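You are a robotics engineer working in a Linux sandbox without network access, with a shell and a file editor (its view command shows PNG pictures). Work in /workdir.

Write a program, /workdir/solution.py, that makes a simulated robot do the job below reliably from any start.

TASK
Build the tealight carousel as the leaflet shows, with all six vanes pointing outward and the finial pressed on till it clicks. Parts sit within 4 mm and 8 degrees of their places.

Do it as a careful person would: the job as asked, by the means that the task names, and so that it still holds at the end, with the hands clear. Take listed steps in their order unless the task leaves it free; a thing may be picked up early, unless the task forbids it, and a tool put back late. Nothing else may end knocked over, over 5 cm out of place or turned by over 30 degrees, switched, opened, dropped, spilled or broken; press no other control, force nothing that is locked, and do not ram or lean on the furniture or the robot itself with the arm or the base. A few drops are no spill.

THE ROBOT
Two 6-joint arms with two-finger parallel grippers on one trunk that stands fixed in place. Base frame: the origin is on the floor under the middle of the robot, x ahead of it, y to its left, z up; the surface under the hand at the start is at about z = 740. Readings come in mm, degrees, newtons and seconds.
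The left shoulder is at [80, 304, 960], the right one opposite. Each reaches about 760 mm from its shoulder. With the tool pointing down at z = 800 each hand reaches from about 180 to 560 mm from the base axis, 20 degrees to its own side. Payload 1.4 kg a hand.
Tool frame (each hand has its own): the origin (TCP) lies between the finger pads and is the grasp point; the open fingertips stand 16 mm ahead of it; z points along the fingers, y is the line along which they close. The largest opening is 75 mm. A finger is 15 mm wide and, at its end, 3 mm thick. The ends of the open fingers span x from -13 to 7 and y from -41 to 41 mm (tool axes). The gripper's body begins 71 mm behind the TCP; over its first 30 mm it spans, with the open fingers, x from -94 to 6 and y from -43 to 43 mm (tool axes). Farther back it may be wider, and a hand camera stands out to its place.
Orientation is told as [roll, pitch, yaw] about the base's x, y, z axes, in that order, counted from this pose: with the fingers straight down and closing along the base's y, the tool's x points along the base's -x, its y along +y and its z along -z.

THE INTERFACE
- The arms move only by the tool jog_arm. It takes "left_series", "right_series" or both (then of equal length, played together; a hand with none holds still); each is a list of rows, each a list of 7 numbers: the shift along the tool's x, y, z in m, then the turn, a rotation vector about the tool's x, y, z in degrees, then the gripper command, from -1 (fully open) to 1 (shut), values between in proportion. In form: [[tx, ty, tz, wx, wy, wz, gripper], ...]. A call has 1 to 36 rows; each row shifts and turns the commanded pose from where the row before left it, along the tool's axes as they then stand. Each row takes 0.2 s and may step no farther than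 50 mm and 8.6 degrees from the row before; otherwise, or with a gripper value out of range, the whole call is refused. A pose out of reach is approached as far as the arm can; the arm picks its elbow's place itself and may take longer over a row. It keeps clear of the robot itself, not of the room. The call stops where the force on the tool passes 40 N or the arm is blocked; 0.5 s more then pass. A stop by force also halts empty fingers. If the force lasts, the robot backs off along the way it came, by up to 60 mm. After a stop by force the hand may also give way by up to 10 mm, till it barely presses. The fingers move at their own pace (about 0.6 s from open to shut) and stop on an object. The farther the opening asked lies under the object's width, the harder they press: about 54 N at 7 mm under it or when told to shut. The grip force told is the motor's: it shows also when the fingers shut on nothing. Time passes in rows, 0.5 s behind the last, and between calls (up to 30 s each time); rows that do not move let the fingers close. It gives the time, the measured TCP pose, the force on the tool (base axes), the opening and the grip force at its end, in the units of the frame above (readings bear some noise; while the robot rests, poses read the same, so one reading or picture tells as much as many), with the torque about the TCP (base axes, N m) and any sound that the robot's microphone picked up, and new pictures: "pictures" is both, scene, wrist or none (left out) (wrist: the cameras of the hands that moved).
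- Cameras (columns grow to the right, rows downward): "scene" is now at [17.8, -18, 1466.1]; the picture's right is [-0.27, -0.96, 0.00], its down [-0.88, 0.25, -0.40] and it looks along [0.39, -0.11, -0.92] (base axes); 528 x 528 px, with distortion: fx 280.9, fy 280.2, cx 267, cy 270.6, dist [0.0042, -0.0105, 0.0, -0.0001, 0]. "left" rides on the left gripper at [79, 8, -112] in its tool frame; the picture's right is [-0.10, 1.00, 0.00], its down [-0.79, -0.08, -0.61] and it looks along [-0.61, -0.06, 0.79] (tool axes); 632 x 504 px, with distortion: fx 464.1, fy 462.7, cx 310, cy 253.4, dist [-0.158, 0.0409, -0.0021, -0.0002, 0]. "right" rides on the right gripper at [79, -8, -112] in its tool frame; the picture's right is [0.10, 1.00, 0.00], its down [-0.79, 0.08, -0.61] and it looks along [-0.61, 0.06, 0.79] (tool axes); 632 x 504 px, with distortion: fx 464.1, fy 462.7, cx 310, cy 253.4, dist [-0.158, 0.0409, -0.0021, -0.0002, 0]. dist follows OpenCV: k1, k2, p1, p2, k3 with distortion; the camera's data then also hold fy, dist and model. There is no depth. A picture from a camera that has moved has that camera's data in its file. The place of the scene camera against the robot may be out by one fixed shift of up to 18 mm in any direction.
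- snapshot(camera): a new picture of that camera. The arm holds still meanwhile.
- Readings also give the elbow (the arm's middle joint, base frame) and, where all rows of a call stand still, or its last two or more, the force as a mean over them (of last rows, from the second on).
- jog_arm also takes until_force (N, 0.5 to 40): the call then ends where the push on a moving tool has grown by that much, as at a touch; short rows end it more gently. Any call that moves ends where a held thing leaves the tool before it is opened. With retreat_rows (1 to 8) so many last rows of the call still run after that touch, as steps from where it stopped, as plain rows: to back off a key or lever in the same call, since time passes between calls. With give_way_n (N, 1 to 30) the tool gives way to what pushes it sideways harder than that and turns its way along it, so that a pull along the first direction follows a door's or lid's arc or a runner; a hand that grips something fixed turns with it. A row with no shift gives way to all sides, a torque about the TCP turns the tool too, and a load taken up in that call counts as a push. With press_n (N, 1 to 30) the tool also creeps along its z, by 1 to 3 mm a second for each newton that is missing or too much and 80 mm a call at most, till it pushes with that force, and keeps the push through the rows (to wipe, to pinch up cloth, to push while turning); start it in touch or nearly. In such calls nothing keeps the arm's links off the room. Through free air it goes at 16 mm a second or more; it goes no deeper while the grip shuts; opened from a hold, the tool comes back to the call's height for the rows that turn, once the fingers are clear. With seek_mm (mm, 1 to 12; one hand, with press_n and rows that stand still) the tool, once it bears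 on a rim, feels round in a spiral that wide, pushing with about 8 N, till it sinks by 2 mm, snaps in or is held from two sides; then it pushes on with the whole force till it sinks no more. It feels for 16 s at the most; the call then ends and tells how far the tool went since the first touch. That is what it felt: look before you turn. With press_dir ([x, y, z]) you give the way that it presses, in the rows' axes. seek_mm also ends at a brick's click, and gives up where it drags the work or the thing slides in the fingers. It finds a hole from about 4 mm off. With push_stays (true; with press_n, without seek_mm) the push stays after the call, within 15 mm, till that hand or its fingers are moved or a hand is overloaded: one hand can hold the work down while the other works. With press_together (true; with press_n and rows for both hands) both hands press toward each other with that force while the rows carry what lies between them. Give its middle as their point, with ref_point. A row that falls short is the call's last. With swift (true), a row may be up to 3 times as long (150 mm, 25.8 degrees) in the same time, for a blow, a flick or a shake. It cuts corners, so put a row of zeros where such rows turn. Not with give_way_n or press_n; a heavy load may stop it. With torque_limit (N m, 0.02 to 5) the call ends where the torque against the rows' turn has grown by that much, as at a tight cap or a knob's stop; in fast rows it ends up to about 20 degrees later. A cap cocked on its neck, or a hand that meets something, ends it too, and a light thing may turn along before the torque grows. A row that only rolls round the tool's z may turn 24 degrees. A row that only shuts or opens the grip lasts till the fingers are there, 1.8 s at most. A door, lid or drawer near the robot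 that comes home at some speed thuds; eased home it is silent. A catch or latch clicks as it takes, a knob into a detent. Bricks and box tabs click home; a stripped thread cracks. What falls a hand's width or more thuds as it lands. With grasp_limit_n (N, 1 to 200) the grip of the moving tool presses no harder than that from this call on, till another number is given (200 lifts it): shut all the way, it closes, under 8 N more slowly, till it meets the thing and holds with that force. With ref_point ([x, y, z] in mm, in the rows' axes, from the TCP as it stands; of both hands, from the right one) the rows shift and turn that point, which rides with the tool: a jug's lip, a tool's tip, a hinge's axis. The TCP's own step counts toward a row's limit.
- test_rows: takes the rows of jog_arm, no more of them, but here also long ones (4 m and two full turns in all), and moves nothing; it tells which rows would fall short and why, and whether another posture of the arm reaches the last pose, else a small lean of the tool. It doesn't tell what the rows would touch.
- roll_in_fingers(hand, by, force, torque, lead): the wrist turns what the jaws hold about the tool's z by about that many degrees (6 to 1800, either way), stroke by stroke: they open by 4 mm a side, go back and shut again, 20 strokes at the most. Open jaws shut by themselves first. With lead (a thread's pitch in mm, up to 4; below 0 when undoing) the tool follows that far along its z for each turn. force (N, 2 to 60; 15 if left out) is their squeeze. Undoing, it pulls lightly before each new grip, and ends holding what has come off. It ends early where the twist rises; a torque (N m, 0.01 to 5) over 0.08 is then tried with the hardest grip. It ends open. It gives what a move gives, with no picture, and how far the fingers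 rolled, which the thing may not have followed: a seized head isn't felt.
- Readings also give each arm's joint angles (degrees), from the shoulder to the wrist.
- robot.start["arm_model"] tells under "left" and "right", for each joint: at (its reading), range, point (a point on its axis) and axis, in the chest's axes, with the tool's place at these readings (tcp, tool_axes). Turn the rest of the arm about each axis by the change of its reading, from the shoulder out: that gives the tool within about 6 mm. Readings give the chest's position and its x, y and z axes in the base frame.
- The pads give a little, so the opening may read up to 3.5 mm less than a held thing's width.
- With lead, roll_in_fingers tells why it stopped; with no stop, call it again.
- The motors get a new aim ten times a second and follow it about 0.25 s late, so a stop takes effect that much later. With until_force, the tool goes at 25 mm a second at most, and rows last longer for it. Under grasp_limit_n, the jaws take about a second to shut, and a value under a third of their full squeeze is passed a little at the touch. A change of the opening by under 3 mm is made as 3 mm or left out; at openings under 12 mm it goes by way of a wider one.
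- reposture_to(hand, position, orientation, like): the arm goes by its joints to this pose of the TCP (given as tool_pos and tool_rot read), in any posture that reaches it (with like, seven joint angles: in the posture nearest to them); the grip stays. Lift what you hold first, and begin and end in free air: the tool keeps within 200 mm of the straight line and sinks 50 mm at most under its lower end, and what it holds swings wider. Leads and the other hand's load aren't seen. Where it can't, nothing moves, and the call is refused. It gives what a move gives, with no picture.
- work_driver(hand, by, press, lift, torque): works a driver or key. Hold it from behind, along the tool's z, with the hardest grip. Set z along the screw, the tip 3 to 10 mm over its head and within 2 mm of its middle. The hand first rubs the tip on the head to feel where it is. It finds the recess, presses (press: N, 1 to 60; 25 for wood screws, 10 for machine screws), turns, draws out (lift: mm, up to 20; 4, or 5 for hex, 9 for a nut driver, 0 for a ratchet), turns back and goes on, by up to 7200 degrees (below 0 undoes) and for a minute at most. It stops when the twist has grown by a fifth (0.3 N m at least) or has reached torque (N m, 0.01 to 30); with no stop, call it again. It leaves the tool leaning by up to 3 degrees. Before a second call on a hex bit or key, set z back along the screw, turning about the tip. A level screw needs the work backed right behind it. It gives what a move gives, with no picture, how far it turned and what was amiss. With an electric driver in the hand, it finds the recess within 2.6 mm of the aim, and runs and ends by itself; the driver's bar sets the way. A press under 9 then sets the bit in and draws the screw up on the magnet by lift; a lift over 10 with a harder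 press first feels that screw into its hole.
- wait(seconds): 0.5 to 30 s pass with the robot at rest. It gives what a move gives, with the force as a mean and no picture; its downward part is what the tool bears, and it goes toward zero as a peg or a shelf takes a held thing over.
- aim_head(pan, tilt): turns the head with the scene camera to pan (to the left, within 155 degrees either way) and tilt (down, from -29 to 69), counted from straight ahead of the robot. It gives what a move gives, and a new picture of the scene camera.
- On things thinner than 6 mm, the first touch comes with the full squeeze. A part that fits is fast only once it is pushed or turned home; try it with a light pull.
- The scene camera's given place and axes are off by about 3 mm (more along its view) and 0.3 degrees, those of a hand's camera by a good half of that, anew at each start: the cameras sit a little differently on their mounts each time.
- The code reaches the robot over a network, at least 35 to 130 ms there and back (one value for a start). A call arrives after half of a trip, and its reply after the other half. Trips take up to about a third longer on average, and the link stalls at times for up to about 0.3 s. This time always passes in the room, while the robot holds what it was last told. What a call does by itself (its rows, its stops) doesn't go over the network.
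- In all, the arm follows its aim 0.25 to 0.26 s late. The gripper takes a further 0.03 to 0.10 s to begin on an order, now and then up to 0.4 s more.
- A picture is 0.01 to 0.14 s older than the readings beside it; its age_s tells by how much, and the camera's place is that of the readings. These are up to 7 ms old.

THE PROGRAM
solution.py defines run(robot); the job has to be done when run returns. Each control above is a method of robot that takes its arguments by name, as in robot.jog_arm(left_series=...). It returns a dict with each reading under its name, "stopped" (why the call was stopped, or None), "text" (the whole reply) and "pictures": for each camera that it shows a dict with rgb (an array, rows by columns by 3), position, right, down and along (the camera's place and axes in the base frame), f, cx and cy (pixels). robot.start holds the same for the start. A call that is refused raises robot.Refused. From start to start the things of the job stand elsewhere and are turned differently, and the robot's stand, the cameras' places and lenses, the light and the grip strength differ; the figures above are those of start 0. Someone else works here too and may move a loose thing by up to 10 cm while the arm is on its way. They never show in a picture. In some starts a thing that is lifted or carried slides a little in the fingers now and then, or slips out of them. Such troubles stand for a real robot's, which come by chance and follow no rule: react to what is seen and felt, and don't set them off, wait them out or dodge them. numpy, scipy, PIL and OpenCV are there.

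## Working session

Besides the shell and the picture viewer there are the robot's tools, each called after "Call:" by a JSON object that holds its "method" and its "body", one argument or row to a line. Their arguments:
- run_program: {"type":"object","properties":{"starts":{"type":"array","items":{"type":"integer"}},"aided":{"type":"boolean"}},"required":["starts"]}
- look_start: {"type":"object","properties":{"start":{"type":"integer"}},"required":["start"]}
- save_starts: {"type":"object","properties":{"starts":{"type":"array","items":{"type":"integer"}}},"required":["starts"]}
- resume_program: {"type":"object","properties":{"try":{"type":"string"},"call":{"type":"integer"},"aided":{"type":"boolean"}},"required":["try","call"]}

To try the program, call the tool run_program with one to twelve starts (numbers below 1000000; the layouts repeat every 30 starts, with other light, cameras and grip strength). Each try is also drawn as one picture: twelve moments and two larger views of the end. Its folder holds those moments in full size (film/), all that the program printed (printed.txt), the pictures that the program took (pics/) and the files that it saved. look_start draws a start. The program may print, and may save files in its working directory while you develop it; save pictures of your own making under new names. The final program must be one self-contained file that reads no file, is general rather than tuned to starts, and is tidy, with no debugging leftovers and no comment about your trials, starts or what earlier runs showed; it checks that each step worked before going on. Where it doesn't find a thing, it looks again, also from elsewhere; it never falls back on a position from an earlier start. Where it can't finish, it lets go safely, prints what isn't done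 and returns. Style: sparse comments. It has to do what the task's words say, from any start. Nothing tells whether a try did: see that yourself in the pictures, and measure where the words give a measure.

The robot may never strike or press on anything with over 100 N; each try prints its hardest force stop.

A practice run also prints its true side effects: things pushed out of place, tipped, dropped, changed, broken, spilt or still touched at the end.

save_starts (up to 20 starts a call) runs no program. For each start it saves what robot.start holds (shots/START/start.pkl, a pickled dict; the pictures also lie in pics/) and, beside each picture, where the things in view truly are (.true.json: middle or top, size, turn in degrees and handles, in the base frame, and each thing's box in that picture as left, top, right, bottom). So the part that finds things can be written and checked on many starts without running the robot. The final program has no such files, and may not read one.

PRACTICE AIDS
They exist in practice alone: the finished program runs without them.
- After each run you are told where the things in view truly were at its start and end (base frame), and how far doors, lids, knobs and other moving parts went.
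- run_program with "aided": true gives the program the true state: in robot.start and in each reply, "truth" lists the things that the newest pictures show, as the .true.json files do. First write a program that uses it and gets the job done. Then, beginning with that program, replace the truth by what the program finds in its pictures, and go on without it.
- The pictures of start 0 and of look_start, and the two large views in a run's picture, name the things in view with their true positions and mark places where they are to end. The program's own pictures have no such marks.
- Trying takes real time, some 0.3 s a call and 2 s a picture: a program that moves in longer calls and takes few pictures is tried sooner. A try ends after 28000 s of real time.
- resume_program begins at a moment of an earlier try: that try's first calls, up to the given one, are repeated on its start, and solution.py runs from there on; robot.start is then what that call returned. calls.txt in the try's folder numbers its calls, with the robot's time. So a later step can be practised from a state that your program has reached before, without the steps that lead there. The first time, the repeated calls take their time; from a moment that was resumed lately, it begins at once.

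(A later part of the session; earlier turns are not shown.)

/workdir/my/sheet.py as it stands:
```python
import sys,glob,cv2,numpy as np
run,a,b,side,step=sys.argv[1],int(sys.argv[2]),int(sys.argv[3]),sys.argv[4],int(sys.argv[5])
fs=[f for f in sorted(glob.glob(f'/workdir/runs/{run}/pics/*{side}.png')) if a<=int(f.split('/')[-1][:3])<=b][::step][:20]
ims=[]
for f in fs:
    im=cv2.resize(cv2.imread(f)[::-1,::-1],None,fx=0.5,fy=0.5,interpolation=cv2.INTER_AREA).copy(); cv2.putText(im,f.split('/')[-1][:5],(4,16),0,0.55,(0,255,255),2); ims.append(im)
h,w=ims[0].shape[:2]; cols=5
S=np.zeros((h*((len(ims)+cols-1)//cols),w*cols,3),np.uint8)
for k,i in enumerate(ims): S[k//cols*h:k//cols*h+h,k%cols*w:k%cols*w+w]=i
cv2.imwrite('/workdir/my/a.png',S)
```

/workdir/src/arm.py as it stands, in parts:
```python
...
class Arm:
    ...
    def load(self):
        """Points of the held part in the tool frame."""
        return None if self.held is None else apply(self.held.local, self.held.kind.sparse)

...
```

```bash
cd /workdir && cat > my/trace.py <<'E'
"""compact trace of an unaided try from its pictures' camera data: trace.py RUN..."""
import sys,os,glob,json,itertools,numpy as np
MOUNT={'left':([79,8,-112],[-0.10,1.00,0],[-0.79,-0.08,-0.61],[-0.61,-0.06,0.79]),'right':([79,-8,-112],[0.10,1.00,0],[-0.79,0.08,-0.61],[-0.61,0.06,0.79])}
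def tcp(f,side):
    d=json.load(open(f)); p,*ax=MOUNT[side]
    R=np.array([d['right'],d['down'],d['along']]).T@np.array(ax); return np.array(d['position'])-R@p,R
for run in sys.argv[1:]:
    s=int(run.split('start')[-1])%30
    t=[t for f in glob.glob(f'/workdir/shots/{s}/pics/*.true.json') for t in json.load(open(f))['things'] if t['name']=='carousel base'][0]
    a=np.radians((t['yaw']+180)%180-90); Rz=np.array([[np.cos(a),-np.sin(a)],[np.sin(a),np.cos(a)]]); c=np.array(t['centre'][:2])
    L=[(f't{i}',x,y,765) for i,(x,y) in enumerate(itertools.product((-140,-68),(165,237)))]+[('p0',-135,310,880),('p1',-135,370,880),('T',20,330,940),('H',50,195,785),('F',120,270,770),('B',125,-260,770)]
    L+=[(f'v{i}',x,y,780) for i,(x,y) in enumerate(itertools.product((-150,-25),(-180,-260,-340)))]
    fs=sorted((f for f in glob.glob(f'/workdir/runs/{run}/pics/*.json') if 'scene' not in f and 'true' not in f),key=lambda f:int(os.path.basename(f).split('_')[0]))[2:]
    seq=[]
    for f in fs:
        n,side=os.path.basename(f)[:-5].split('_'); p,R=tcp(f,side); xy=Rz.T@(p[:2]-c)
        d=[np.linalg.norm([xy[0]-x,xy[1]-y,0.45*(p[2]-z)])-(25 if k=='B' else 0) for k,x,y,z in L]; k=int(np.argmin(d))
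        lab=L[k][0] if d[k]<42 else '#' if abs(xy[0])<105 and abs(xy[1])<110 and p[2]<1075 else 'LOW' if p[2]<800 else '.'
        seq.append((int(n),side[0],lab))
    keep=[x for i,x in enumerate(seq) if not(x[2]=='.' and i and seq[i-1][0]==x[0]-1 and seq[i-1][1]!=x[1])]
    out=[]
    for (lab,side),g in itertools.groupby(keep,key=lambda x:(x[2],x[1] if x[2]!='.' else '')):
        g=list(g); out.append('.'*len(g) if lab=='.' else f'#{len(g)}' if lab=='#' else f'{lab}{side.upper() if side=="l" else ""}x{len(g)}@{g[0][0]}')
    print(run,' '.join(out),'\n')
E
python3 my/trace.py $(ls runs | grep ^052_)
```

```text
052_start312 ........ t2x3@26 #7 t0x4@68 #1 #1 #1 #1 #1 #1 #1 #1 #1 #1 t3x4@108 #5 t1x4@141 #5 . TLx3@174 #1 #1 #1 #1 #1 #1 #1 #1 #1 #1 p0x4@209 #5 . p1Lx3@242 #9 Bx4@288 #27 . Hx3@399 #5 v3x4@431 #7 v4x4@471 #6 v5x4@506 #7 v0x4@543 #9 v1x4@588 . v3x10@609 #7 v2x4@671 v3x9@681 #7 . FLx4@742 t0Lx3@754 . t0x3@770 #7 .. 

052_start313 ....... t0x3@22 #9 . t3x3@79 #5 t2x4@114 #5 t1x4@151 #5 . Tx3@189 #5 . p0x3@224 #5 p0x1@254 p1x3@257 #5 Bx4@288 #13 . Hx3@356 #5 v3x4@389 #7 v0x4@427 #9 v4x4@472 #11 v5x5@525 #11 v1x4@582 #9 v2x4@627 #9 . FLx4@673 t3Lx1@684 t0x1@685 t3Lx1@691 t0x1@692 t3Lx1@694 t0x1@695 t3Lx1@698 t0x1@699 . t3x4@706 #7 . #1 

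052_start314 ......... t2x4@27 #1 #1 #1 #1 #1 #1 #1 #1 #1 #1 t0x4@66 #5 t3x4@105 #5 . t1x3@142 #5 . Tx3@177 #1 #1 #1 #1 #1 #1 #1 #1 #1 #1 p0x4@207 #5 . p1x3@243 #5 Bx5@273 #15 . Hx3@348 #5 v3x4@382 #7 v4x4@419 #9 v5x4@462 #9 v1x4@505 #9 v0x4@550 #9 v2x4@596 #7 . Fx3@635 #7 .. 

052_start315 ...... t2x4@20 #5 t0x4@59 #1 #1 #1 #1 #1 #1 #1 #1 #1 #1 t3x4@96 #5 t1x4@130 #5 . Tx3@165 #5 p0x4@197 #5 . p1x4@232 #5 Bx5@266 #13 . Hx3@338 #5 v3x4@371 #9 v4x4@415 #9 v5x4@461 #9 v0x4@506 #9 v2x4@550 #9 . #7 v1x4@619 #9 . Fx4@667 #7 .. 

052_start316 ...... t2x4@20 #1 #1 #1 #1 #1 #1 #1 #1 #1 #1 t3x5@64 #3 . #2 t0x4@101 #2 . #3 t1x4@139 #5 . Tx3@175 #5 p0x4@207 #5 p0x1@241 p1x3@243 #5 Bx4@274 #64 . Hx3@518 #5 v3x4@551 #9 v4x4@595 #9 v5x4@640 #7 v0x4@678 #9 v1x4@723 #9 v2x4@767 #9 . Fx3@812 #11 .. 

052_start317 ...... t2x4@21 #5 t0x4@61 #1 #1 #1 #1 #1 #1 #1 #1 #1 #1 t3x4@97 #5 t1x4@134 #5 . Tx3@169 #5 p0x4@199 #5 p0x1@233 p1x3@235 #5 Bx4@265 #15 . Hx3@344 #5 v3x4@378 #6 v4x4@413 #7 v5x4@452 #7 v0x4@490 #7 v1x4@529 #7 v2x4@568 #9 . Fx3@612 #7 .. 

052_start318 .......... t2x4@32 #1 #1 #1 #1 #1 #1 #1 #1 #1 #1 t3x4@75 #5 t0x4@112 #1 #1 #1 #1 #1 #1 #1 #1 #1 #1 t1x5@150 #7 . Tx3@198 #5 p0x5@230 #5 p0x1@270 p1x3@272 #5 Bx4@299 #13 . Hx3@367 #5 v3x4@399 #7 v4x4@436 #7 v5x4@476 #7 v0x4@516 #9 v1x4@561 #7 v2x4@600 #8 . Fx3@641 #7 .. 

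052_start319 ......... t0x3@27 #1 #1 #1 #1 #1 #1 #1 #1 #1 #1 #1 #1 #1 #1 #1 #1 . t2Lx3@77 #1 #1 #1 #1 #1 #1 #1 #1 #1 #1 t3Lx4@110 #1 v0x1@125 #1 v0x1@130 #1 v0x1@133 #1 v0x1@138 #1 v0x1@142 t1Lx4@146 #5 . TLx3@180 #17 . p0Lx3@266 #7 p1Lx4@307 #1 #1 #1 #1 #1 #1 #1 #1 #1 #1 Bx4@338 #21 . HLx3@435 #5 v4x5@470 #9 v3x4@520 #11 v5x4@575 #9 v0x4@623 v4x6@633 . v4x5@658 #9 v1x4@709 v4x9@719 #9 . #7 v2x4@815 v4x9@826 #6 . FLx4@885 #8 . 

052_start320 ......... t3x4@28 #1 #1 #1 #1 #1 #1 #1 #1 #1 #1 t0x4@68 #5 t2x4@106 #5 t1Lx4@136 #5 . Tx3@175 #1 #1 #1 #1 #1 #1 #1 #1 #1 #1 . p0x3@210 #5 p0x1@243 p1x3@245 #5 Bx4@274 #25 . Hx3@382 #5 v3x4@414 #6 v4x4@450 #7 v5x4@486 #10 v0x4@534 v3x9@544 #7 v1x4@601 v3x9@612 #7 v2x4@667 v3x9@677 #7 . Fx3@730 #7 . 

052_start321 ...... t2x4@20 #1 #1 #1 #1 #1 #1 #1 #1 #1 #1 t3x4@58 #7 t0x4@103 #1 #1 #1 #1 #1 #1 #1 #1 #1 #1 t1x4@137 #5 . Tx3@172 #1 #1 #1 #1 #1 #1 #1 #1 #1 #1 p0x4@204 #5 p0x1@242 p1x3@244 #5 Bx4@274 #11 . Hx3@330 #5 v3x4@364 #6 v4x4@398 #6 v5x4@433 #7 v0x4@471 #7 v1x4@510 #8 v2x4@551 #7 . Fx3@589 #8 . 

052_start322 ....... t2x4@23 #5 . t1x3@64 #5 t0x4@97 #5 . t3x4@135 #5 . Tx3@175 #1 #1 #1 #1 #1 #1 #1 #1 #1 #1 . p0x3@210 #5 p0x1@241 p1x3@244 #5 Bx4@274 #18 . Hx3@355 #5 v3x4@390 #8 v4x4@433 #9 v1x4@479 #11 v5x4@529 #11 v0x4@585 #10 v2x4@635 #7 . FLx3@675 t2Lx4@685 . t2x3@709 #7 .. 

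052_start323 ........... t2x4@36 #7 t3x4@82 #5 t0x4@122 #5 t1x4@156 #5 . Tx3@192 #5 #1 p0x4@224 #5 . p1x3@258 #5 Bx4@287 #13 . Hx3@350 #5 v3x4@383 #9 v4x4@429 #9 v5x4@474 #9 v2x4@520 #9 v1x4@565 #10 v0x4@613 #9 . Fx4@658 #7 . 
```

```bash
cd /workdir && python3 my/sheet.py 052_start316 284 512 right 3
```

```text
(no output)
```

View /workdir/my/a.png

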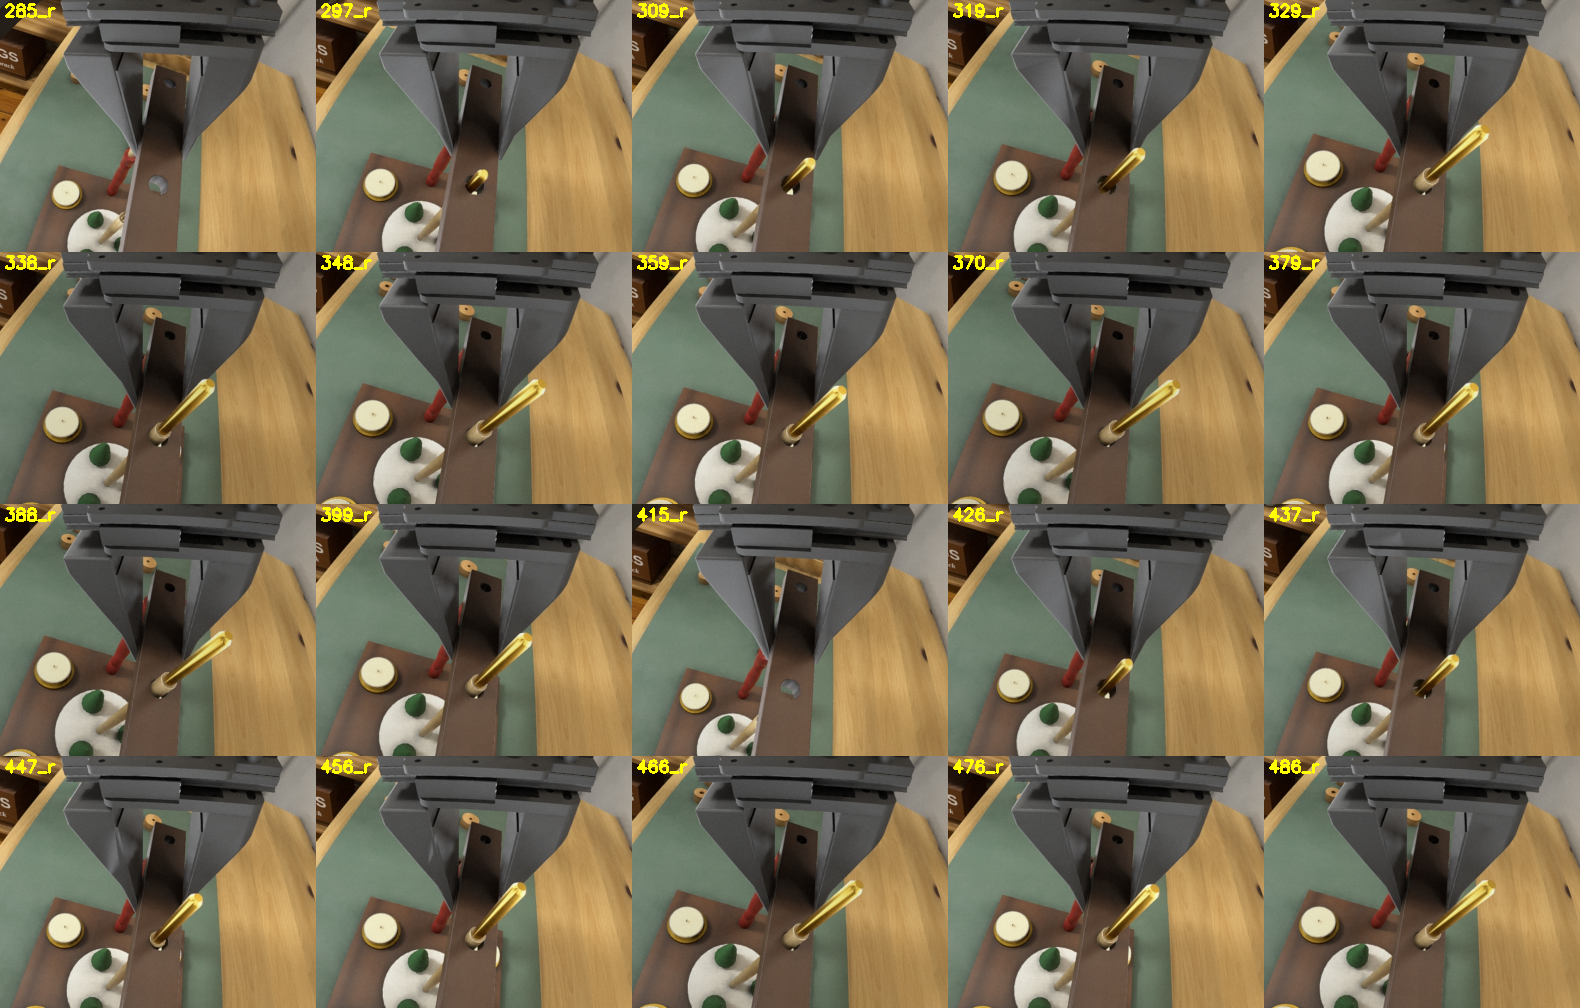

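Call:
{"method": "run_program", "body": {
  "starts": [324,325,326,327,328,329,330,331,332,333,334,335]
}}

```text
start 324: the program ran to its end; ended at 1249 s after 375 calls; force stops 0; side effects: none; picture: runs/054_start324/film.png
truly, at the start (base frame, mm): carousel base middle [517.0, -179.0, 763.0], turned -90.0 degrees; tree turntable middle [537.0, 151.0, 871.0], turned -90.0 degrees; tealight middle [377.0, -14.0, 757.0], turned -90.0 degrees; tealight middle [377.0, 58.0, 757.0], turned -90.0 degrees; tealight middle [449.0, -14.0, 757.0], turned -90.0 degrees; tealight middle [449.0, 58.0, 757.0], turned -90.0 degrees; turned post middle [382.0, 131.0, 836.0], turned -90.0 degrees; turned post middle [382.0, 191.0, 836.0], turned -90.0 degrees; top beam middle [641.0, -439.0, 765.0], turned -90.0 degrees; spoked hub middle [567.0, 16.0, 767.0], turned -80.0 degrees; fan vane middle [403.0, -359.0, 769.0], turned 0.0 degrees; fan vane middle [403.0, -439.0, 769.0], turned 0.0 degrees; fan vane middle [403.0, -519.0, 769.0], turned 0.0 degrees; fan vane middle [528.0, -359.0, 769.0], turned 0.0 degrees; fan vane middle [528.0, -439.0, 769.0], turned 0.0 degrees; fan vane middle [528.0, -519.0, 769.0], turned 0.0 degrees
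truly, at the end (base frame, mm): carousel base middle [517.0, -179.0, 763.0], turned -90.0 degrees; tree turntable middle [516.0, -179.0, 876.0], turned -90.0 degrees; tealight middle [583.0, -235.0, 779.0], turned -127.0 degrees; tealight middle [451.0, -122.0, 779.0], turned -85.0 degrees; tealight middle [584.0, -123.0, 779.0], turned -109.0 degrees; tealight middle [451.0, -235.0, 779.0], turned -129.0 degrees; turned post middle [517.0, -259.0, 841.0], turned -136.0 degrees; turned post middle [517.0, -99.0, 841.0], turned -124.0 degrees; top beam middle [653.0, -301.0, 755.0], turned -72.0 degrees; spoked hub middle [567.0, 16.0, 767.0], turned -80.0 degrees; fan vane middle [403.0, -359.0, 769.0], turned 0.0 degrees; fan vane middle [403.0, -439.0, 769.0], turned 0.0 degrees; fan vane middle [403.0, -519.0, 769.0], turned 0.0 degrees; fan vane middle [528.0, -359.0, 769.0], turned 0.0 degrees; fan vane middle [528.0, -439.0, 769.0], turned 0.0 degrees; fan vane middle [528.0, -519.0, 769.0], turned 0.0 degrees
Stopped: the beam can't be reached
Not done: hub: 0 of 1 in place; beam: 0 of 1 in place; vane: 0 of 6 in place; finial: 0 of 1 in place

start 325: the program ran to its end; ended at 1927 s after 744 calls; force stops 0; side effects: none; picture: runs/054_start325/film.png
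truly, at the start (base frame, mm): carousel base middle [462.0, -210.0, 763.0], turned -91.0 degrees; tree turntable middle [487.0, 119.0, 871.0], turned -91.0 degrees; tealight middle [325.0, -43.0, 757.0], turned -91.0 degrees; tealight middle [326.0, 29.0, 757.0], turned -91.0 degrees; tealight middle [397.0, -44.0, 757.0], turned -91.0 degrees; tealight middle [398.0, 28.0, 757.0], turned -91.0 degrees; turned post middle [332.0, 102.0, 836.0], turned -91.0 degrees; turned post middle [333.0, 162.0, 836.0], turned -91.0 degrees; top beam middle [584.0, -472.0, 765.0], turned -91.0 degrees; spoked hub middle [515.0, -16.0, 767.0], turned -81.0 degrees; fan vane middle [346.0, -389.0, 769.0], turned -1.0 degrees; fan vane middle [345.0, -469.0, 769.0], turned -1.0 degrees; fan vane middle [344.0, -549.0, 769.0], turned -1.0 degrees; fan vane middle [471.0, -390.0, 769.0], turned -1.0 degrees; fan vane middle [470.0, -470.0, 769.0], turned -1.0 degrees; fan vane middle [469.0, -550.0, 769.0], turned -1.0 degrees
truly, at the end (base frame, mm): carousel base middle [462.0, -210.0, 763.0], turned -91.0 degrees; tree turntable middle [462.0, -210.0, 876.0], turned -91.0 degrees; tealight middle [527.0, -266.0, 779.0], turned -128.0 degrees; tealight middle [395.0, -265.0, 779.0], turned -97.0 degrees; tealight middle [397.0, -153.0, 779.0], turned -104.0 degrees; tealight middle [529.0, -156.0, 779.0], turned -106.0 degrees; turned post middle [461.0, -290.0, 841.0], turned -154.0 degrees; turned post middle [464.0, -130.0, 841.0], turned -135.0 degrees; top beam middle [463.0, -210.0, 917.0], turned -91.0 degrees; spoked hub middle [462.0, -210.0, 967.0], turned -31.0 degrees; fan vane middle [461.0, -283.0, 967.0], turned -91.0 degrees; fan vane middle [525.0, -175.0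, 967.0], turned 29.0 degrees; fan vane middle [524.0, -247.0, 967.0], turned -31.0 degrees; fan vane middle [463.0, -138.0, 967.0], turned 89.0 degrees; fan vane middle [400.0, -173.0, 967.0], turned 149.0 degrees; fan vane middle [399.0, -246.0, 967.0], turned -151.0 degrees
The carousel is built.

start 326: the program ran to its end; ended at 1515 s after 588 calls; force stops 0; side effects: none; picture: runs/054_start326/film.png
truly, at the start (base frame, mm): carousel base middle [457.0, -199.0, 763.0], turned -90.0 degrees; tree turntable middle [477.0, 131.0, 871.0], turned -90.0 degrees; tealight middle [317.0, -34.0, 757.0], turned -90.0 degrees; tealight middle [317.0, 38.0, 757.0], turned -90.0 degrees; tealight middle [389.0, -34.0, 757.0], turned -90.0 degrees; tealight middle [389.0, 38.0, 757.0], turned -90.0 degrees; turned post middle [322.0, 111.0, 836.0], turned -90.0 degrees; turned post middle [322.0, 171.0, 836.0], turned -90.0 degrees; top beam middle [581.0, -459.0, 765.0], turned -90.0 degrees; spoked hub middle [507.0, -4.0, 767.0], turned -80.0 degrees; fan vane middle [343.0, -379.0, 769.0], turned 0.0 degrees; fan vane middle [343.0, -459.0, 769.0], turned 0.0 degrees; fan vane middle [343.0, -539.0, 769.0], turned 0.0 degrees; fan vane middle [468.0, -379.0, 769.0], turned 0.0 degrees; fan vane middle [468.0, -459.0, 769.0], turned 0.0 degrees; fan vane middle [468.0, -539.0, 769.0], turned 0.0 degrees
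truly, at the end (base frame, mm): carousel base middle [457.0, -199.0, 763.0], turned -90.0 degrees; tree turntable middle [456.0, -199.0, 876.0], turned -92.0 degrees; tealight middle [523.0, -144.0, 779.0], turned -120.0 degrees; tealight middle [392.0, -143.0, 779.0], turned -89.0 degrees; tealight middle [523.0, -257.0, 779.0], turned -122.0 degrees; tealight middle [391.0, -255.0, 779.0], turned -144.0 degrees; turned post middle [457.0, -279.0, 841.0], turned -150.0 degrees; turned post middle [457.0, -119.0, 841.0], turned -130.0 degrees; top beam middle [457.0, -199.0, 917.0], turned -90.0 degrees; spoked hub middle [457.0, -199.0, 967.0], turned -30.0 degrees; fan vane middle [457.0, -272.0, 967.0], turned -90.0 degrees; fan vane middle [520.0, -236.0, 967.0], turned -30.0 degrees; fan vane middle [520.0, -163.0, 967.0], turned 30.0 degrees; fan vane middle [457.0, -127.0, 967.0], turned 90.0 degrees; fan vane middle [394.0, -163.0, 967.0], turned 150.0 degrees; fan vane middle [394.0, -236.0, 967.0], turned -150.0 degrees
The carousel is built.

start 327: the program ran to its end; ended at 1470 s after 610 calls; force stops 0; side effects: none; picture: runs/054_start327/film.png
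truly, at the start (base frame, mm): carousel base middle [460.0, -205.0, 763.0], turned -90.0 degrees; tree turntable middle [480.0, 125.0, 871.0], turned -90.0 degrees; tealight middle [320.0, -40.0, 757.0], turned -90.0 degrees; tealight middle [320.0, 32.0, 757.0], turned -90.0 degrees; tealight middle [392.0, -40.0, 757.0], turned -90.0 degrees; tealight middle [392.0, 32.0, 757.0], turned -90.0 degrees; turned post middle [325.0, 105.0, 836.0], turned -90.0 degrees; turned post middle [325.0, 165.0, 836.0], turned -90.0 degrees; top beam middle [585.0, -465.0, 765.0], turned -90.0 degrees; spoked hub middle [510.0, -10.0, 767.0], turned -80.0 degrees; fan vane middle [346.0, -385.0, 769.0], turned 0.0 degrees; fan vane middle [346.0, -465.0, 769.0], turned 0.0 degrees; fan vane middle [346.0, -545.0, 769.0], turned 0.0 degrees; fan vane middle [471.0, -385.0, 769.0], turned 0.0 degrees; fan vane middle [471.0, -465.0, 769.0], turned 0.0 degrees; fan vane middle [471.0, -545.0, 769.0], turned 0.0 degrees
truly, at the end (base frame, mm): carousel base middle [460.0, -205.0, 763.0], turned -90.0 degrees; tree turntable middle [460.0, -206.0, 876.0], turned -89.0 degrees; tealight middle [394.0, -262.0, 779.0], turned -112.0 degrees; tealight middle [395.0, -149.0, 779.0], turned -77.0 degrees; tealight middle [525.0, -261.0, 779.0], turned -123.0 degrees; tealight middle [527.0, -149.0, 779.0], turned -105.0 degrees; turned post middle [460.0, -285.0, 841.0], turned -144.0 degrees; turned post middle [460.0, -125.0, 841.0], turned -125.0 degrees; top beam middle [461.0, -205.0, 917.0], turned -90.0 degrees; spoked hub middle [460.0, -205.0, 967.0], turned -30.0 degrees; fan vane middle [460.0, -278.0, 967.0], turned -90.0 degrees; fan vane middle [523.0, -242.0, 967.0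], turned -30.0 degrees; fan vane middle [523.0, -169.0, 967.0], turned 30.0 degrees; fan vane middle [460.0, -133.0, 967.0], turned 90.0 degrees; fan vane middle [397.0, -169.0, 967.0], turned 150.0 degrees; fan vane middle [397.0, -242.0, 967.0], turned -150.0 degrees
The carousel is built.

start 328: the program ran to its end; ended at 1556 s after 660 calls; force stops 0; side effects: none; picture: runs/054_start328/film.png
truly, at the start (base frame, mm): carousel base middle [467.0, -171.0, 763.0], turned -90.0 degrees; tree turntable middle [488.0, 159.0, 871.0], turned -90.0 degrees; tealight middle [328.0, -5.0, 757.0], turned -90.0 degrees; tealight middle [328.0, 67.0, 757.0], turned -90.0 degrees; tealight middle [400.0, -5.0, 757.0], turned -90.0 degrees; tealight middle [400.0, 67.0, 757.0], turned -90.0 degrees; turned post middle [333.0, 140.0, 836.0], turned -90.0 degrees; turned post middle [334.0, 200.0, 836.0], turned -90.0 degrees; top beam middle [591.0, -431.0, 765.0], turned -90.0 degrees; spoked hub middle [518.0, 24.0, 767.0], turned -80.0 degrees; fan vane middle [353.0, -350.0, 769.0], turned 0.0 degrees; fan vane middle [352.0, -430.0, 769.0], turned 0.0 degrees; fan vane middle [352.0, -510.0, 769.0], turned 0.0 degrees; fan vane middle [478.0, -351.0, 769.0], turned 0.0 degrees; fan vane middle [477.0, -431.0, 769.0], turned 0.0 degrees; fan vane middle [477.0, -511.0, 769.0], turned 0.0 degrees
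truly, at the end (base frame, mm): carousel base middle [467.0, -171.0, 763.0], turned -90.0 degrees; tree turntable middle [467.0, -170.0, 876.0], turned -91.0 degrees; tealight middle [533.0, -226.0, 779.0], turned -127.0 degrees; tealight middle [401.0, -226.0, 779.0], turned -86.0 degrees; tealight middle [533.0, -114.0, 779.0], turned -119.0 degrees; tealight middle [401.0, -115.0, 779.0], turned -104.0 degrees; turned post middle [467.0, -251.0, 841.0], turned -141.0 degrees; turned post middle [468.0, -91.0, 841.0], turned -112.0 degrees; top beam middle [467.0, -171.0, 917.0], turned -90.0 degrees; spoked hub middle [468.0, -170.0, 967.0], turned -30.0 degrees; fan vane middle [468.0, -243.0, 967.0], turned -90.0 degrees; fan vane middle [530.0, -206.0, 967.0], turned -30.0 degrees; fan vane middle [530.0, -134.0, 967.0], turned 30.0 degrees; fan vane middle [468.0, -98.0, 967.0], turned 90.0 degrees; fan vane middle [405.0, -134.0, 967.0], turned 150.0 degrees; fan vane middle [405.0, -207.0, 967.0], turned -150.0 degrees
The carousel is built.

start 329: the program ran to its end; ended at 1551 s after 606 calls; force stops 0; side effects: none; picture: runs/054_start329/film.png
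truly, at the start (base frame, mm): carousel base middle [460.0, -205.0, 763.0], turned -90.0 degrees; tree turntable middle [480.0, 125.0, 871.0], turned -90.0 degrees; tealight middle [320.0, -40.0, 757.0], turned -90.0 degrees; tealight middle [320.0, 32.0, 757.0], turned -90.0 degrees; tealight middle [392.0, -40.0, 757.0], turned -90.0 degrees; tealight middle [392.0, 32.0, 757.0], turned -90.0 degrees; turned post middle [325.0, 105.0, 836.0], turned -90.0 degrees; turned post middle [325.0, 165.0, 836.0], turned -90.0 degrees; top beam middle [585.0, -465.0, 765.0], turned -90.0 degrees; spoked hub middle [510.0, -10.0, 767.0], turned -80.0 degrees; fan vane middle [346.0, -385.0, 769.0], turned 0.0 degrees; fan vane middle [346.0, -465.0, 769.0], turned 0.0 degrees; fan vane middle [346.0, -545.0, 769.0], turned 0.0 degrees; fan vane middle [471.0, -385.0, 769.0], turned 0.0 degrees; fan vane middle [471.0, -465.0, 769.0], turned 0.0 degrees; fan vane middle [471.0, -545.0, 769.0], turned 0.0 degrees
truly, at the end (base frame, mm): carousel base middle [460.0, -205.0, 763.0], turned -90.0 degrees; tree turntable middle [460.0, -205.0, 876.0], turned -91.0 degrees; tealight middle [526.0, -150.0, 779.0], turned -107.0 degrees; tealight middle [394.0, -150.0, 779.0], turned -82.0 degrees; tealight middle [526.0, -261.0, 779.0], turned -114.0 degrees; tealight middle [393.0, -262.0, 779.0], turned -127.0 degrees; turned post middle [460.0, -285.0, 841.0], turned -147.0 degrees; turned post middle [460.0, -125.0, 841.0], turned -130.0 degrees; top beam middle [460.0, -205.0, 917.0], turned -90.0 degrees; spoked hub middle [460.0, -205.0, 967.0], turned -30.0 degrees; fan vane middle [460.0, -278.0, 967.0], turned -90.0 degrees; fan vane middle [523.0, -241.0, 967.0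], turned -30.0 degrees; fan vane middle [523.0, -169.0, 967.0], turned 30.0 degrees; fan vane middle [460.0, -133.0, 967.0], turned 90.0 degrees; fan vane middle [397.0, -169.0, 967.0], turned 150.0 degrees; fan vane middle [397.0, -242.0, 967.0], turned -150.0 degrees
The carousel is built.

start 330: the program ran to its end; ended at 1577 s after 623 calls; force stops 0; side effects: none; picture: runs/054_start330/film.png
truly, at the start (base frame, mm): carousel base middle [479.0, -201.0, 763.0], turned -87.0 degrees; tree turntable middle [482.0, 130.0, 871.0], turned -87.0 degrees; tealight middle [330.0, -43.0, 757.0], turned -87.0 degrees; tealight middle [327.0, 28.0, 757.0], turned -87.0 degrees; tealight middle [402.0, -40.0, 757.0], turned -87.0 degrees; tealight middle [398.0, 32.0, 757.0], turned -87.0 degrees; turned post middle [328.0, 102.0, 836.0], turned -87.0 degrees; turned post middle [325.0, 161.0, 836.0], turned -87.0 degrees; top beam middle [617.0, -454.0, 765.0], turned -87.0 degrees; spoked hub middle [519.0, -4.0, 767.0], turned -77.0 degrees; fan vane middle [375.0, -387.0, 769.0], turned 3.0 degrees; fan vane middle [379.0, -467.0, 769.0], turned 3.0 degrees; fan vane middle [383.0, -546.0, 769.0], turned 3.0 degrees; fan vane middle [499.0, -380.0, 769.0], turned 3.0 degrees; fan vane middle [504.0, -460.0, 769.0], turned 3.0 degrees; fan vane middle [508.0, -540.0, 769.0], turned 3.0 degrees
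truly, at the end (base frame, mm): carousel base middle [479.0, -201.0, 763.0], turned -87.0 degrees; tree turntable middle [478.0, -201.0, 876.0], turned -88.0 degrees; tealight middle [543.0, -142.0, 779.0], turned -104.0 degrees; tealight middle [409.0, -149.0, 779.0], turned -93.0 degrees; tealight middle [549.0, -254.0, 779.0], turned -115.0 degrees; tealight middle [417.0, -260.0, 779.0], turned -112.0 degrees; turned post middle [483.0, -281.0, 841.0], turned -139.0 degrees; turned post middle [475.0, -121.0, 841.0], turned -128.0 degrees; top beam middle [479.0, -202.0, 917.0], turned -87.0 degrees; spoked hub middle [479.0, -202.0, 967.0], turned -27.0 degrees; fan vane middle [543.0, -235.0, 967.0], turned -27.0 degrees; fan vane middle [482.0, -274.0, 967.0], turned -87.0 degrees; fan vane middle [540.0, -162.0, 967.0], turned 33.0 degrees; fan vane middle [475.0, -129.0, 967.0], turned 93.0 degrees; fan vane middle [414.0, -169.0, 967.0], turned 153.0 degrees; fan vane middle [418.0, -241.0, 967.0], turned -147.0 degrees
The carousel is built.

start 331: the program ran to its end; ended at 1720 s after 672 calls; force stops 0; side effects: none; picture: runs/054_start331/film.png
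truly, at the start (base frame, mm): carousel base middle [466.0, -201.0, 763.0], turned -91.0 degrees; tree turntable middle [491.0, 128.0, 871.0], turned -91.0 degrees; tealight middle [329.0, -34.0, 757.0], turned -91.0 degrees; tealight middle [330.0, 38.0, 757.0], turned -91.0 degrees; tealight middle [401.0, -35.0, 757.0], turned -91.0 degrees; tealight middle [402.0, 37.0, 757.0], turned -91.0 degrees; turned post middle [336.0, 111.0, 836.0], turned -91.0 degrees; turned post middle [337.0, 171.0, 836.0], turned -91.0 degrees; top beam middle [586.0, -463.0, 765.0], turned -91.0 degrees; spoked hub middle [519.0, -7.0, 767.0], turned -81.0 degrees; fan vane middle [349.0, -379.0, 769.0], turned -1.0 degrees; fan vane middle [348.0, -459.0, 769.0], turned -1.0 degrees; fan vane middle [346.0, -539.0, 769.0], turned -1.0 degrees; fan vane middle [474.0, -381.0, 769.0], turned -1.0 degrees; fan vane middle [473.0, -461.0, 769.0], turned -1.0 degrees; fan vane middle [471.0, -541.0, 769.0], turned -1.0 degrees
truly, at the end (base frame, mm): carousel base middle [466.0, -201.0, 763.0], turned -91.0 degrees; tree turntable middle [466.0, -201.0, 876.0], turned -93.0 degrees; tealight middle [400.0, -144.0, 779.0], turned -95.0 degrees; tealight middle [398.0, -256.0, 779.0], turned -97.0 degrees; tealight middle [531.0, -258.0, 779.0], turned -119.0 degrees; tealight middle [533.0, -147.0, 779.0], turned -113.0 degrees; turned post middle [464.0, -281.0, 841.0], turned -148.0 degrees; turned post middle [467.0, -121.0, 841.0], turned -130.0 degrees; top beam middle [466.0, -201.0, 917.0], turned -91.0 degrees; spoked hub middle [466.0, -202.0, 967.0], turned -31.0 degrees; fan vane middle [465.0, -274.0, 967.0], turned -91.0 degrees; fan vane middle [528.0, -239.0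, 967.0], turned -31.0 degrees; fan vane middle [529.0, -167.0, 967.0], turned 29.0 degrees; fan vane middle [467.0, -129.0, 967.0], turned 89.0 degrees; fan vane middle [403.0, -165.0, 967.0], turned 149.0 degrees; fan vane middle [403.0, -237.0, 967.0], turned -151.0 degrees
The carousel is built.

start 332: the program ran to its end; ended at 1570 s after 610 calls; force stops 0; side effects: none; picture: runs/054_start332/film.png
truly, at the start (base frame, mm): carousel base middle [460.0, -205.0, 763.0], turned -90.0 degrees; tree turntable middle [480.0, 125.0, 871.0], turned -90.0 degrees; tealight middle [320.0, -40.0, 757.0], turned -90.0 degrees; tealight middle [320.0, 32.0, 757.0], turned -90.0 degrees; tealight middle [392.0, -40.0, 757.0], turned -90.0 degrees; tealight middle [392.0, 32.0, 757.0], turned -90.0 degrees; turned post middle [325.0, 105.0, 836.0], turned -90.0 degrees; turned post middle [325.0, 165.0, 836.0], turned -90.0 degrees; top beam middle [585.0, -465.0, 765.0], turned -90.0 degrees; spoked hub middle [510.0, -10.0, 767.0], turned -80.0 degrees; fan vane middle [347.0, -385.0, 769.0], turned 0.0 degrees; fan vane middle [347.0, -465.0, 769.0], turned 0.0 degrees; fan vane middle [347.0, -545.0, 769.0], turned 0.0 degrees; fan vane middle [472.0, -385.0, 769.0], turned 0.0 degrees; fan vane middle [472.0, -465.0, 769.0], turned 0.0 degrees; fan vane middle [472.0, -545.0, 769.0], turned 0.0 degrees
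truly, at the end (base frame, mm): carousel base middle [460.0, -205.0, 763.0], turned -90.0 degrees; tree turntable middle [460.0, -205.0, 876.0], turned -90.0 degrees; tealight middle [525.0, -149.0, 779.0], turned -110.0 degrees; tealight middle [393.0, -150.0, 779.0], turned -87.0 degrees; tealight middle [526.0, -261.0, 779.0], turned -122.0 degrees; tealight middle [394.0, -261.0, 779.0], turned -113.0 degrees; turned post middle [460.0, -285.0, 841.0], turned -151.0 degrees; turned post middle [460.0, -125.0, 841.0], turned -130.0 degrees; top beam middle [460.0, -206.0, 917.0], turned -90.0 degrees; spoked hub middle [460.0, -206.0, 967.0], turned -30.0 degrees; fan vane middle [460.0, -278.0, 967.0], turned -90.0 degrees; fan vane middle [523.0, -242.0, 967.0], turned -30.0 degrees; fan vane middle [523.0, -169.0, 967.0], turned 30.0 degrees; fan vane middle [460.0, -133.0, 967.0], turned 90.0 degrees; fan vane middle [397.0, -169.0, 967.0], turned 150.0 degrees; fan vane middle [397.0, -242.0, 967.0], turned -150.0 degrees
The carousel is built.

start 333: the program ran to its end; ended at 1690 s after 654 calls; force stops 0; side effects: none; picture: runs/054_start333/film.png
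truly, at the start (base frame, mm): carousel base middle [460.0, -205.0, 763.0], turned -90.0 degrees; tree turntable middle [480.0, 125.0, 871.0], turned -90.0 degrees; tealight middle [320.0, -40.0, 757.0], turned -90.0 degrees; tealight middle [320.0, 32.0, 757.0], turned -90.0 degrees; tealight middle [392.0, -40.0, 757.0], turned -90.0 degrees; tealight middle [392.0, 32.0, 757.0], turned -90.0 degrees; turned post middle [325.0, 105.0, 836.0], turned -90.0 degrees; turned post middle [325.0, 165.0, 836.0], turned -90.0 degrees; top beam middle [585.0, -465.0, 765.0], turned -90.0 degrees; spoked hub middle [510.0, -10.0, 767.0], turned -80.0 degrees; fan vane middle [346.0, -385.0, 769.0], turned 0.0 degrees; fan vane middle [346.0, -465.0, 769.0], turned 0.0 degrees; fan vane middle [346.0, -545.0, 769.0], turned 0.0 degrees; fan vane middle [471.0, -385.0, 769.0], turned 0.0 degrees; fan vane middle [471.0, -465.0, 769.0], turned 0.0 degrees; fan vane middle [471.0, -545.0, 769.0], turned 0.0 degrees
truly, at the end (base frame, mm): carousel base middle [460.0, -205.0, 763.0], turned -90.0 degrees; tree turntable middle [460.0, -206.0, 876.0], turned -92.0 degrees; tealight middle [527.0, -149.0, 779.0], turned -105.0 degrees; tealight middle [395.0, -149.0, 779.0], turned -74.0 degrees; tealight middle [525.0, -262.0, 779.0], turned -121.0 degrees; tealight middle [394.0, -262.0, 779.0], turned -114.0 degrees; turned post middle [460.0, -285.0, 841.0], turned -147.0 degrees; turned post middle [460.0, -125.0, 841.0], turned -129.0 degrees; top beam middle [460.0, -205.0, 917.0], turned -90.0 degrees; spoked hub middle [460.0, -206.0, 967.0], turned -30.0 degrees; fan vane middle [460.0, -278.0, 967.0], turned -90.0 degrees; fan vane middle [523.0, -242.0, 967.0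], turned -30.0 degrees; fan vane middle [523.0, -170.0, 967.0], turned 30.0 degrees; fan vane middle [460.0, -133.0, 967.0], turned 90.0 degrees; fan vane middle [397.0, -170.0, 967.0], turned 150.0 degrees; fan vane middle [397.0, -242.0, 967.0], turned -150.0 degrees
The carousel is built.

start 334: the program ran to its end; ended at 1631 s after 663 calls; force stops 0; side effects: none; picture: runs/054_start334/film.png
truly, at the start (base frame, mm): carousel base middle [464.0, -127.0, 763.0], turned -89.0 degrees; tree turntable middle [480.0, 204.0, 871.0], turned -89.0 degrees; tealight middle [322.0, 37.0, 757.0], turned -89.0 degrees; tealight middle [321.0, 109.0, 757.0], turned -89.0 degrees; tealight middle [394.0, 38.0, 757.0], turned -89.0 degrees; tealight middle [393.0, 110.0, 757.0], turned -89.0 degrees; turned post middle [325.0, 182.0, 836.0], turned -89.0 degrees; turned post middle [324.0, 242.0, 836.0], turned -89.0 degrees; top beam middle [592.0, -385.0, 765.0], turned -89.0 degrees; spoked hub middle [511.0, 69.0, 767.0], turned -79.0 degrees; fan vane middle [353.0, -308.0, 769.0], turned 1.0 degrees; fan vane middle [354.0, -388.0, 769.0], turned 1.0 degrees; fan vane middle [355.0, -468.0, 769.0], turned 1.0 degrees; fan vane middle [478.0, -306.0, 769.0], turned 1.0 degrees; fan vane middle [479.0, -386.0, 769.0], turned 1.0 degrees; fan vane middle [480.0, -466.0, 769.0], turned 1.0 degrees
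truly, at the end (base frame, mm): carousel base middle [464.0, -127.0, 763.0], turned -89.0 degrees; tree turntable middle [464.0, -127.0, 876.0], turned -88.0 degrees; tealight middle [399.0, -183.0, 779.0], turned -120.0 degrees; tealight middle [397.0, -72.0, 779.0], turned -118.0 degrees; tealight middle [531.0, -181.0, 779.0], turned -120.0 degrees; tealight middle [530.0, -70.0, 779.0], turned -108.0 degrees; turned post middle [465.0, -207.0, 841.0], turned -138.0 degrees; turned post middle [463.0, -47.0, 841.0], turned -110.0 degrees; top beam middle [465.0, -127.0, 917.0], turned -89.0 degrees; spoked hub middle [465.0, -127.0, 967.0], turned -29.0 degrees; fan vane middle [466.0, -199.0, 967.0], turned -89.0 degrees; fan vane middle [528.0, -162.0, 967.0], turned -29.0 degrees; fan vane middle [527.0, -90.0, 967.0], turned 31.0 degrees; fan vane middle [463.0, -54.0, 967.0], turned 91.0 degrees; fan vane middle [401.0, -92.0, 967.0], turned 151.0 degrees; fan vane middle [402.0, -164.0, 967.0], turned -149.0 degrees
The carousel is built.

start 335: the program ran to its end; ended at 1810 s after 689 calls; force stops 0; side effects: none; picture: runs/054_start335/film.png
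truly, at the start (base frame, mm): carousel base middle [463.0, -201.0, 763.0], turned -90.0 degrees; tree turntable middle [485.0, 129.0, 871.0], turned -90.0 degrees; tealight middle [324.0, -36.0, 757.0], turned -90.0 degrees; tealight middle [324.0, 36.0, 757.0], turned -90.0 degrees; tealight middle [396.0, -36.0, 757.0], turned -90.0 degrees; tealight middle [396.0, 36.0, 757.0], turned -90.0 degrees; turned post middle [330.0, 109.0, 836.0], turned -90.0 degrees; turned post middle [330.0, 169.0, 836.0], turned -90.0 degrees; top beam middle [587.0, -462.0, 765.0], turned -90.0 degrees; spoked hub middle [514.0, -7.0, 767.0], turned -80.0 degrees; fan vane middle [349.0, -381.0, 769.0], turned 0.0 degrees; fan vane middle [348.0, -461.0, 769.0], turned 0.0 degrees; fan vane middle [348.0, -541.0, 769.0], turned 0.0 degrees; fan vane middle [474.0, -381.0, 769.0], turned 0.0 degrees; fan vane middle [473.0, -461.0, 769.0], turned 0.0 degrees; fan vane middle [473.0, -541.0, 769.0], turned 0.0 degrees
truly, at the end (base frame, mm): carousel base middle [463.0, -201.0, 763.0], turned -90.0 degrees; tree turntable middle [464.0, -202.0, 876.0], turned -93.0 degrees; tealight middle [398.0, -145.0, 779.0], turned -113.0 degrees; tealight middle [397.0, -256.0, 779.0], turned -107.0 degrees; tealight middle [529.0, -145.0, 779.0], turned -113.0 degrees; tealight middle [530.0, -258.0, 779.0], turned -123.0 degrees; turned post middle [463.0, -281.0, 841.0], turned -148.0 degrees; turned post middle [464.0, -121.0, 841.0], turned -127.0 degrees; top beam middle [464.0, -201.0, 917.0], turned -90.0 degrees; spoked hub middle [464.0, -202.0, 967.0], turned -32.0 degrees; fan vane middle [462.0, -275.0, 967.0], turned -92.0 degrees; fan vane middle [525.0, -241.0, 967.0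], turned -32.0 degrees; fan vane middle [528.0, -168.0, 967.0], turned 28.0 degrees; fan vane middle [466.0, -130.0, 967.0], turned 88.0 degrees; fan vane middle [402.0, -164.0, 967.0], turned 148.0 degrees; fan vane middle [400.0, -236.0, 967.0], turned -152.0 degrees
The carousel is built.
```

```bash
cd /workdir && python3 my/trace.py $(ls runs | grep ^054_) | sed 's/\(#1 \)\{4,\}/#n /g' && python3 my/sheet.py 054_start324 270 420 right 1; ls runs/054_start324/pics/*right.png | tail -32 | xargs -n1 basename | tr '\n' ' '; tail -100 runs/054_start324/calls.txt | awk '{printf "%s:%s:%s ", $1,$2,substr($4,1,1)}'
```

```text
054_start324 ....... t2x3@24 #5 t0x4@61 #5 t1x4@98 #5 . t3x3@135 #5 . Tx3@168 #n . p0x3@202 #5 p0x1@233 p1x3@235 #5 Bx4@266 ........................ 

054_start325 ....... t3x4@24 #7 t0x5@75 #5 t2x4@122 #5 . t1x4@158 #5 . Tx4@198 #5 . p0x3@236 #5 . p1x3@269 #5 Bx4@297 #27 . Hx3@412 #7 v3x4@452 #7 v4x4@490 #9 v5x4@539 #9 v0x4@587 #9 v2x4@633 #9 v1x4@679 #11 . #6 . Fx4@756 #7 .. 

054_start326 ...... t2x4@20 #n t0x4@58 #5 t3x3@97 . t3x2@110 LOWx2@115 #n t1x5@146 #5 . Tx3@182 #5 p0x4@212 #5 p0x1@244 p1x3@246 #5 Bx4@276 #13 . Hx3@341 #5 v3x4@373 #6 v4x4@408 #7 v5x4@447 #7 v0x4@483 #7 v1x4@524 #7 v2x4@561 #7 . Fx3@601 #7 . 

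054_start327 ...... t2x4@20 #n t3x4@62 #7 t0x4@106 #7 t1x4@147 #1 t0Lx1@160 #1 t0Lx1@164 #1 t0Lx1@168 #1 t0Lx1@171 #1 t0Lx1@175 . Tx3@182 #5 p0x4@214 #5 p0x1@249 p1x3@251 #5 Bx4@284 #12 . Hx3@347 #5 v3x4@378 #6 v4x4@414 #7 v5x4@452 #9 v0x4@495 #8 v1x4@537 #7 v2x4@574 #9 . Fx3@620 #7 .. 

054_start328 ...... t2x4@20 #5 t0x4@57 #n t3x4@94 #5 t1x4@132 #5 . TLx3@167 #n . p0x3@204 #7 . p1Lx3@245 #9 Bx4@296 #13 . Hx3@367 #5 v3x4@397 #7 v4x4@436 #9 v5x4@482 #9 v0x4@526 #9 v1x4@569 #1 . #8 v2x4@612 #7 . FLx3@650 t1Lx3@659 . t1x3@675 #7 . 

054_start329 ...... t2x4@20 #n t0x4@60 #1 . #3 . #1 t3x4@95 #5 t1x4@130 #5 . Tx4@168 #5 p0x4@204 #5 p0x1@238 p1x4@240 #5 Bx4@270 #13 . Hx3@331 #5 v3x4@364 #8 v4x4@406 #9 v5x4@451 #9 v0x4@495 #8 v1x4@536 #9 v2x4@581 #6 . Fx3@616 #7 .. 

054_start330 ...... t2x4@21 #n . t0x3@63 #5 t3x6@98 #5 t1x4@146 #5 . Tx3@182 #5 p0x4@213 #7 p0x1@253 p1x3@256 #5 Bx4@287 #17 . Hx3@364 #5 v3x4@397 #6 v4x4@432 #9 v5x4@476 #9 v1x4@521 #7 v0x4@559 #7 v2x4@598 #6 . Fx3@634 #7 . #1 

054_start331 ............ t3x4@38 #5 t2x4@75 #4 . #1 t0x4@110 #5 t1x4@144 #5 . Tx3@180 #5 p0x4@211 #5 p0x1@245 p1x3@247 #5 Bx4@279 #11 . Hx3@337 #5 v3x4@370 #9 v4x4@414 #9 v5x5@457 #9 v0x4@503 #9 . #7 v1x4@573 #9 . #6 v2x4@643 #7 . Fx3@684 #7 .. 

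054_start332 ...... t2x4@21 #n t0x4@61 #5 t3x4@99 #5 t1x4@131 #5 . Tx3@167 #5 p0x4@200 #5 p0x1@234 p1x3@236 #5 Bx4@266 #21 . Hx3@358 #5 v3x4@388 #6 v4x4@423 #7 v5x4@464 #7 v0x4@501 #8 v1x4@543 #7 v2x4@583 #7 . Fx3@622 #7 .. 

054_start333 ...... t2x4@21 #n t0x4@61 #5 t3x5@100 #5 t1x4@141 #1 t0Lx1@155 #1 t0Lx1@160 #1 t0Lx1@164 #1 t0Lx1@167 #1 t0Lx1@171 . Tx3@178 #7 p0x4@220 #5 p0x1@252 p1x3@254 #5 Bx5@287 #17 Hx4@373 #5 v3x4@407 #9 v4x4@452 #7 v5x4@489 #7 v0x4@528 #9 v1x4@574 #9 v2x4@619 #6 . Fx4@657 #9 . 

054_start334 ........ t2x4@26 #n . t3x3@66 #5 t0x4@101 #5 t1Lx4@132 #5 . TLx3@168 #7 . p0x3@213 #5 . p1Lx3@244 #7 Bx4@282 #11 . Hx3@342 #5 v3x4@375 #9 v4x4@421 #9 v5x4@467 #9 v0x4@509 #9 v1x4@554 #9 v2x4@600 #9 FLx5@642 t3Lx1@658 t0x1@659 t3Lx1@663 t0x1@664 t3Lx1@667 t0x1@668 . t3x3@674 #8 .. 

054_start335 ...... t2x4@21 #5 t3x5@60 #5 t0x4@106 #5 t1x4@141 #5 . Tx3@180 #9 p0x5@224 #5 p0x1@263 p1x3@266 #9 Bx7@310 #17 . Hx3@403 #5 v3x4@437 #6 v4x4@472 #6 v5x4@511 #7 v0x4@548 #9 . #8 v1x4@623 #9 v2x4@669 #6 . Fx3@704 #6 . #1 

220_right.png 223_right.png 228_right.png 233_right.png 235_right.png 240_right.png 243_right.png 246_right.png 251_right.png 254_right.png 257_right.png 261_right.png 266_right.png 268_right.png 271_right.png 274_right.png 281_right.png 290_right.png 304_right.png 313_right.png 324_right.png 333_right.png 342_right.png 350_right.png 360_right.png 367_right.png 377_right.png 385_right.png 395_right.png 404_right.png 413_right.png 421_right.png 276:820.9:j 277:822.3:j 278:822.5:s 279:840.6:j 280:841.4:j 281:841.6:s 282:854.0:j 283:854.8:j 284:856.3:j 285:862.5:j 286:862.6:s 287:868.0:j 288:873.1:j 289:881.0:j 290:882.2:j 291:885.5:j 292:886.8:j 293:893.4:j 294:894.9:j 295:895.0:s 296:912.8:j 297:913.8:j 298:914.0:s 299:926.6:j 300:928.1:j 301:934.4:j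 302:934.5:s 303:939.2:j 304:944.2:j 305:952.1:j 306:953.2:j 307:956.4:j 308:957.9:j 309:964.8:j 310:966.3:j 311:966.4:s 312:983.1:j 313:984.1:j 314:984.2:s 315:996.4:j 316:997.8:j 317:1004.0:j 318:1004.1:s 319:1008.6:j 320:1013.8:j 321:1021.6:j 322:1022.6:j 323:1025.8:j 324:1027.1:j 325:1033.8:j 326:1035.2:j 327:1035.3:s 328:1053.5:j 329:1054.3:j 330:1054.5:s 331:1066.4:j 332:1067.2:j 333:1068.7:j 334:1075.2:j 335:1075.3:s 336:1080.0:j 337:1085.1:j 338:1093.0:j 339:1094.4:j 340:1097.7:j 341:1098.9:j 342:1105.9:j 343:1107.3:j 344:1107.5:s 345:1125.8:j 346:1126.7:j 347:1126.8:s 348:1139.5:j 349:1140.4:j 350:1141.8:j 351:1148.0:j 352:1148.2:s 353:1152.9:j 354:1158.0:j 355:1165.9:j 356:1167.0:j 357:1170.3:j 358:1171.5:j 359:1178.4:j 360:1179.8:j 361:1180.0:s 362:1197.5:j 363:1198.3:j 364:1198.4:s 365:1211.0:j 366:1212.4:j 367:1218.6:j 368:1218.8:s 369:1223.4:j 370:1228.5:j 371:1236.4:j 372:1237.5:j 373:1240.7:j 374:1242.0:j 375:1248.5:j 
```

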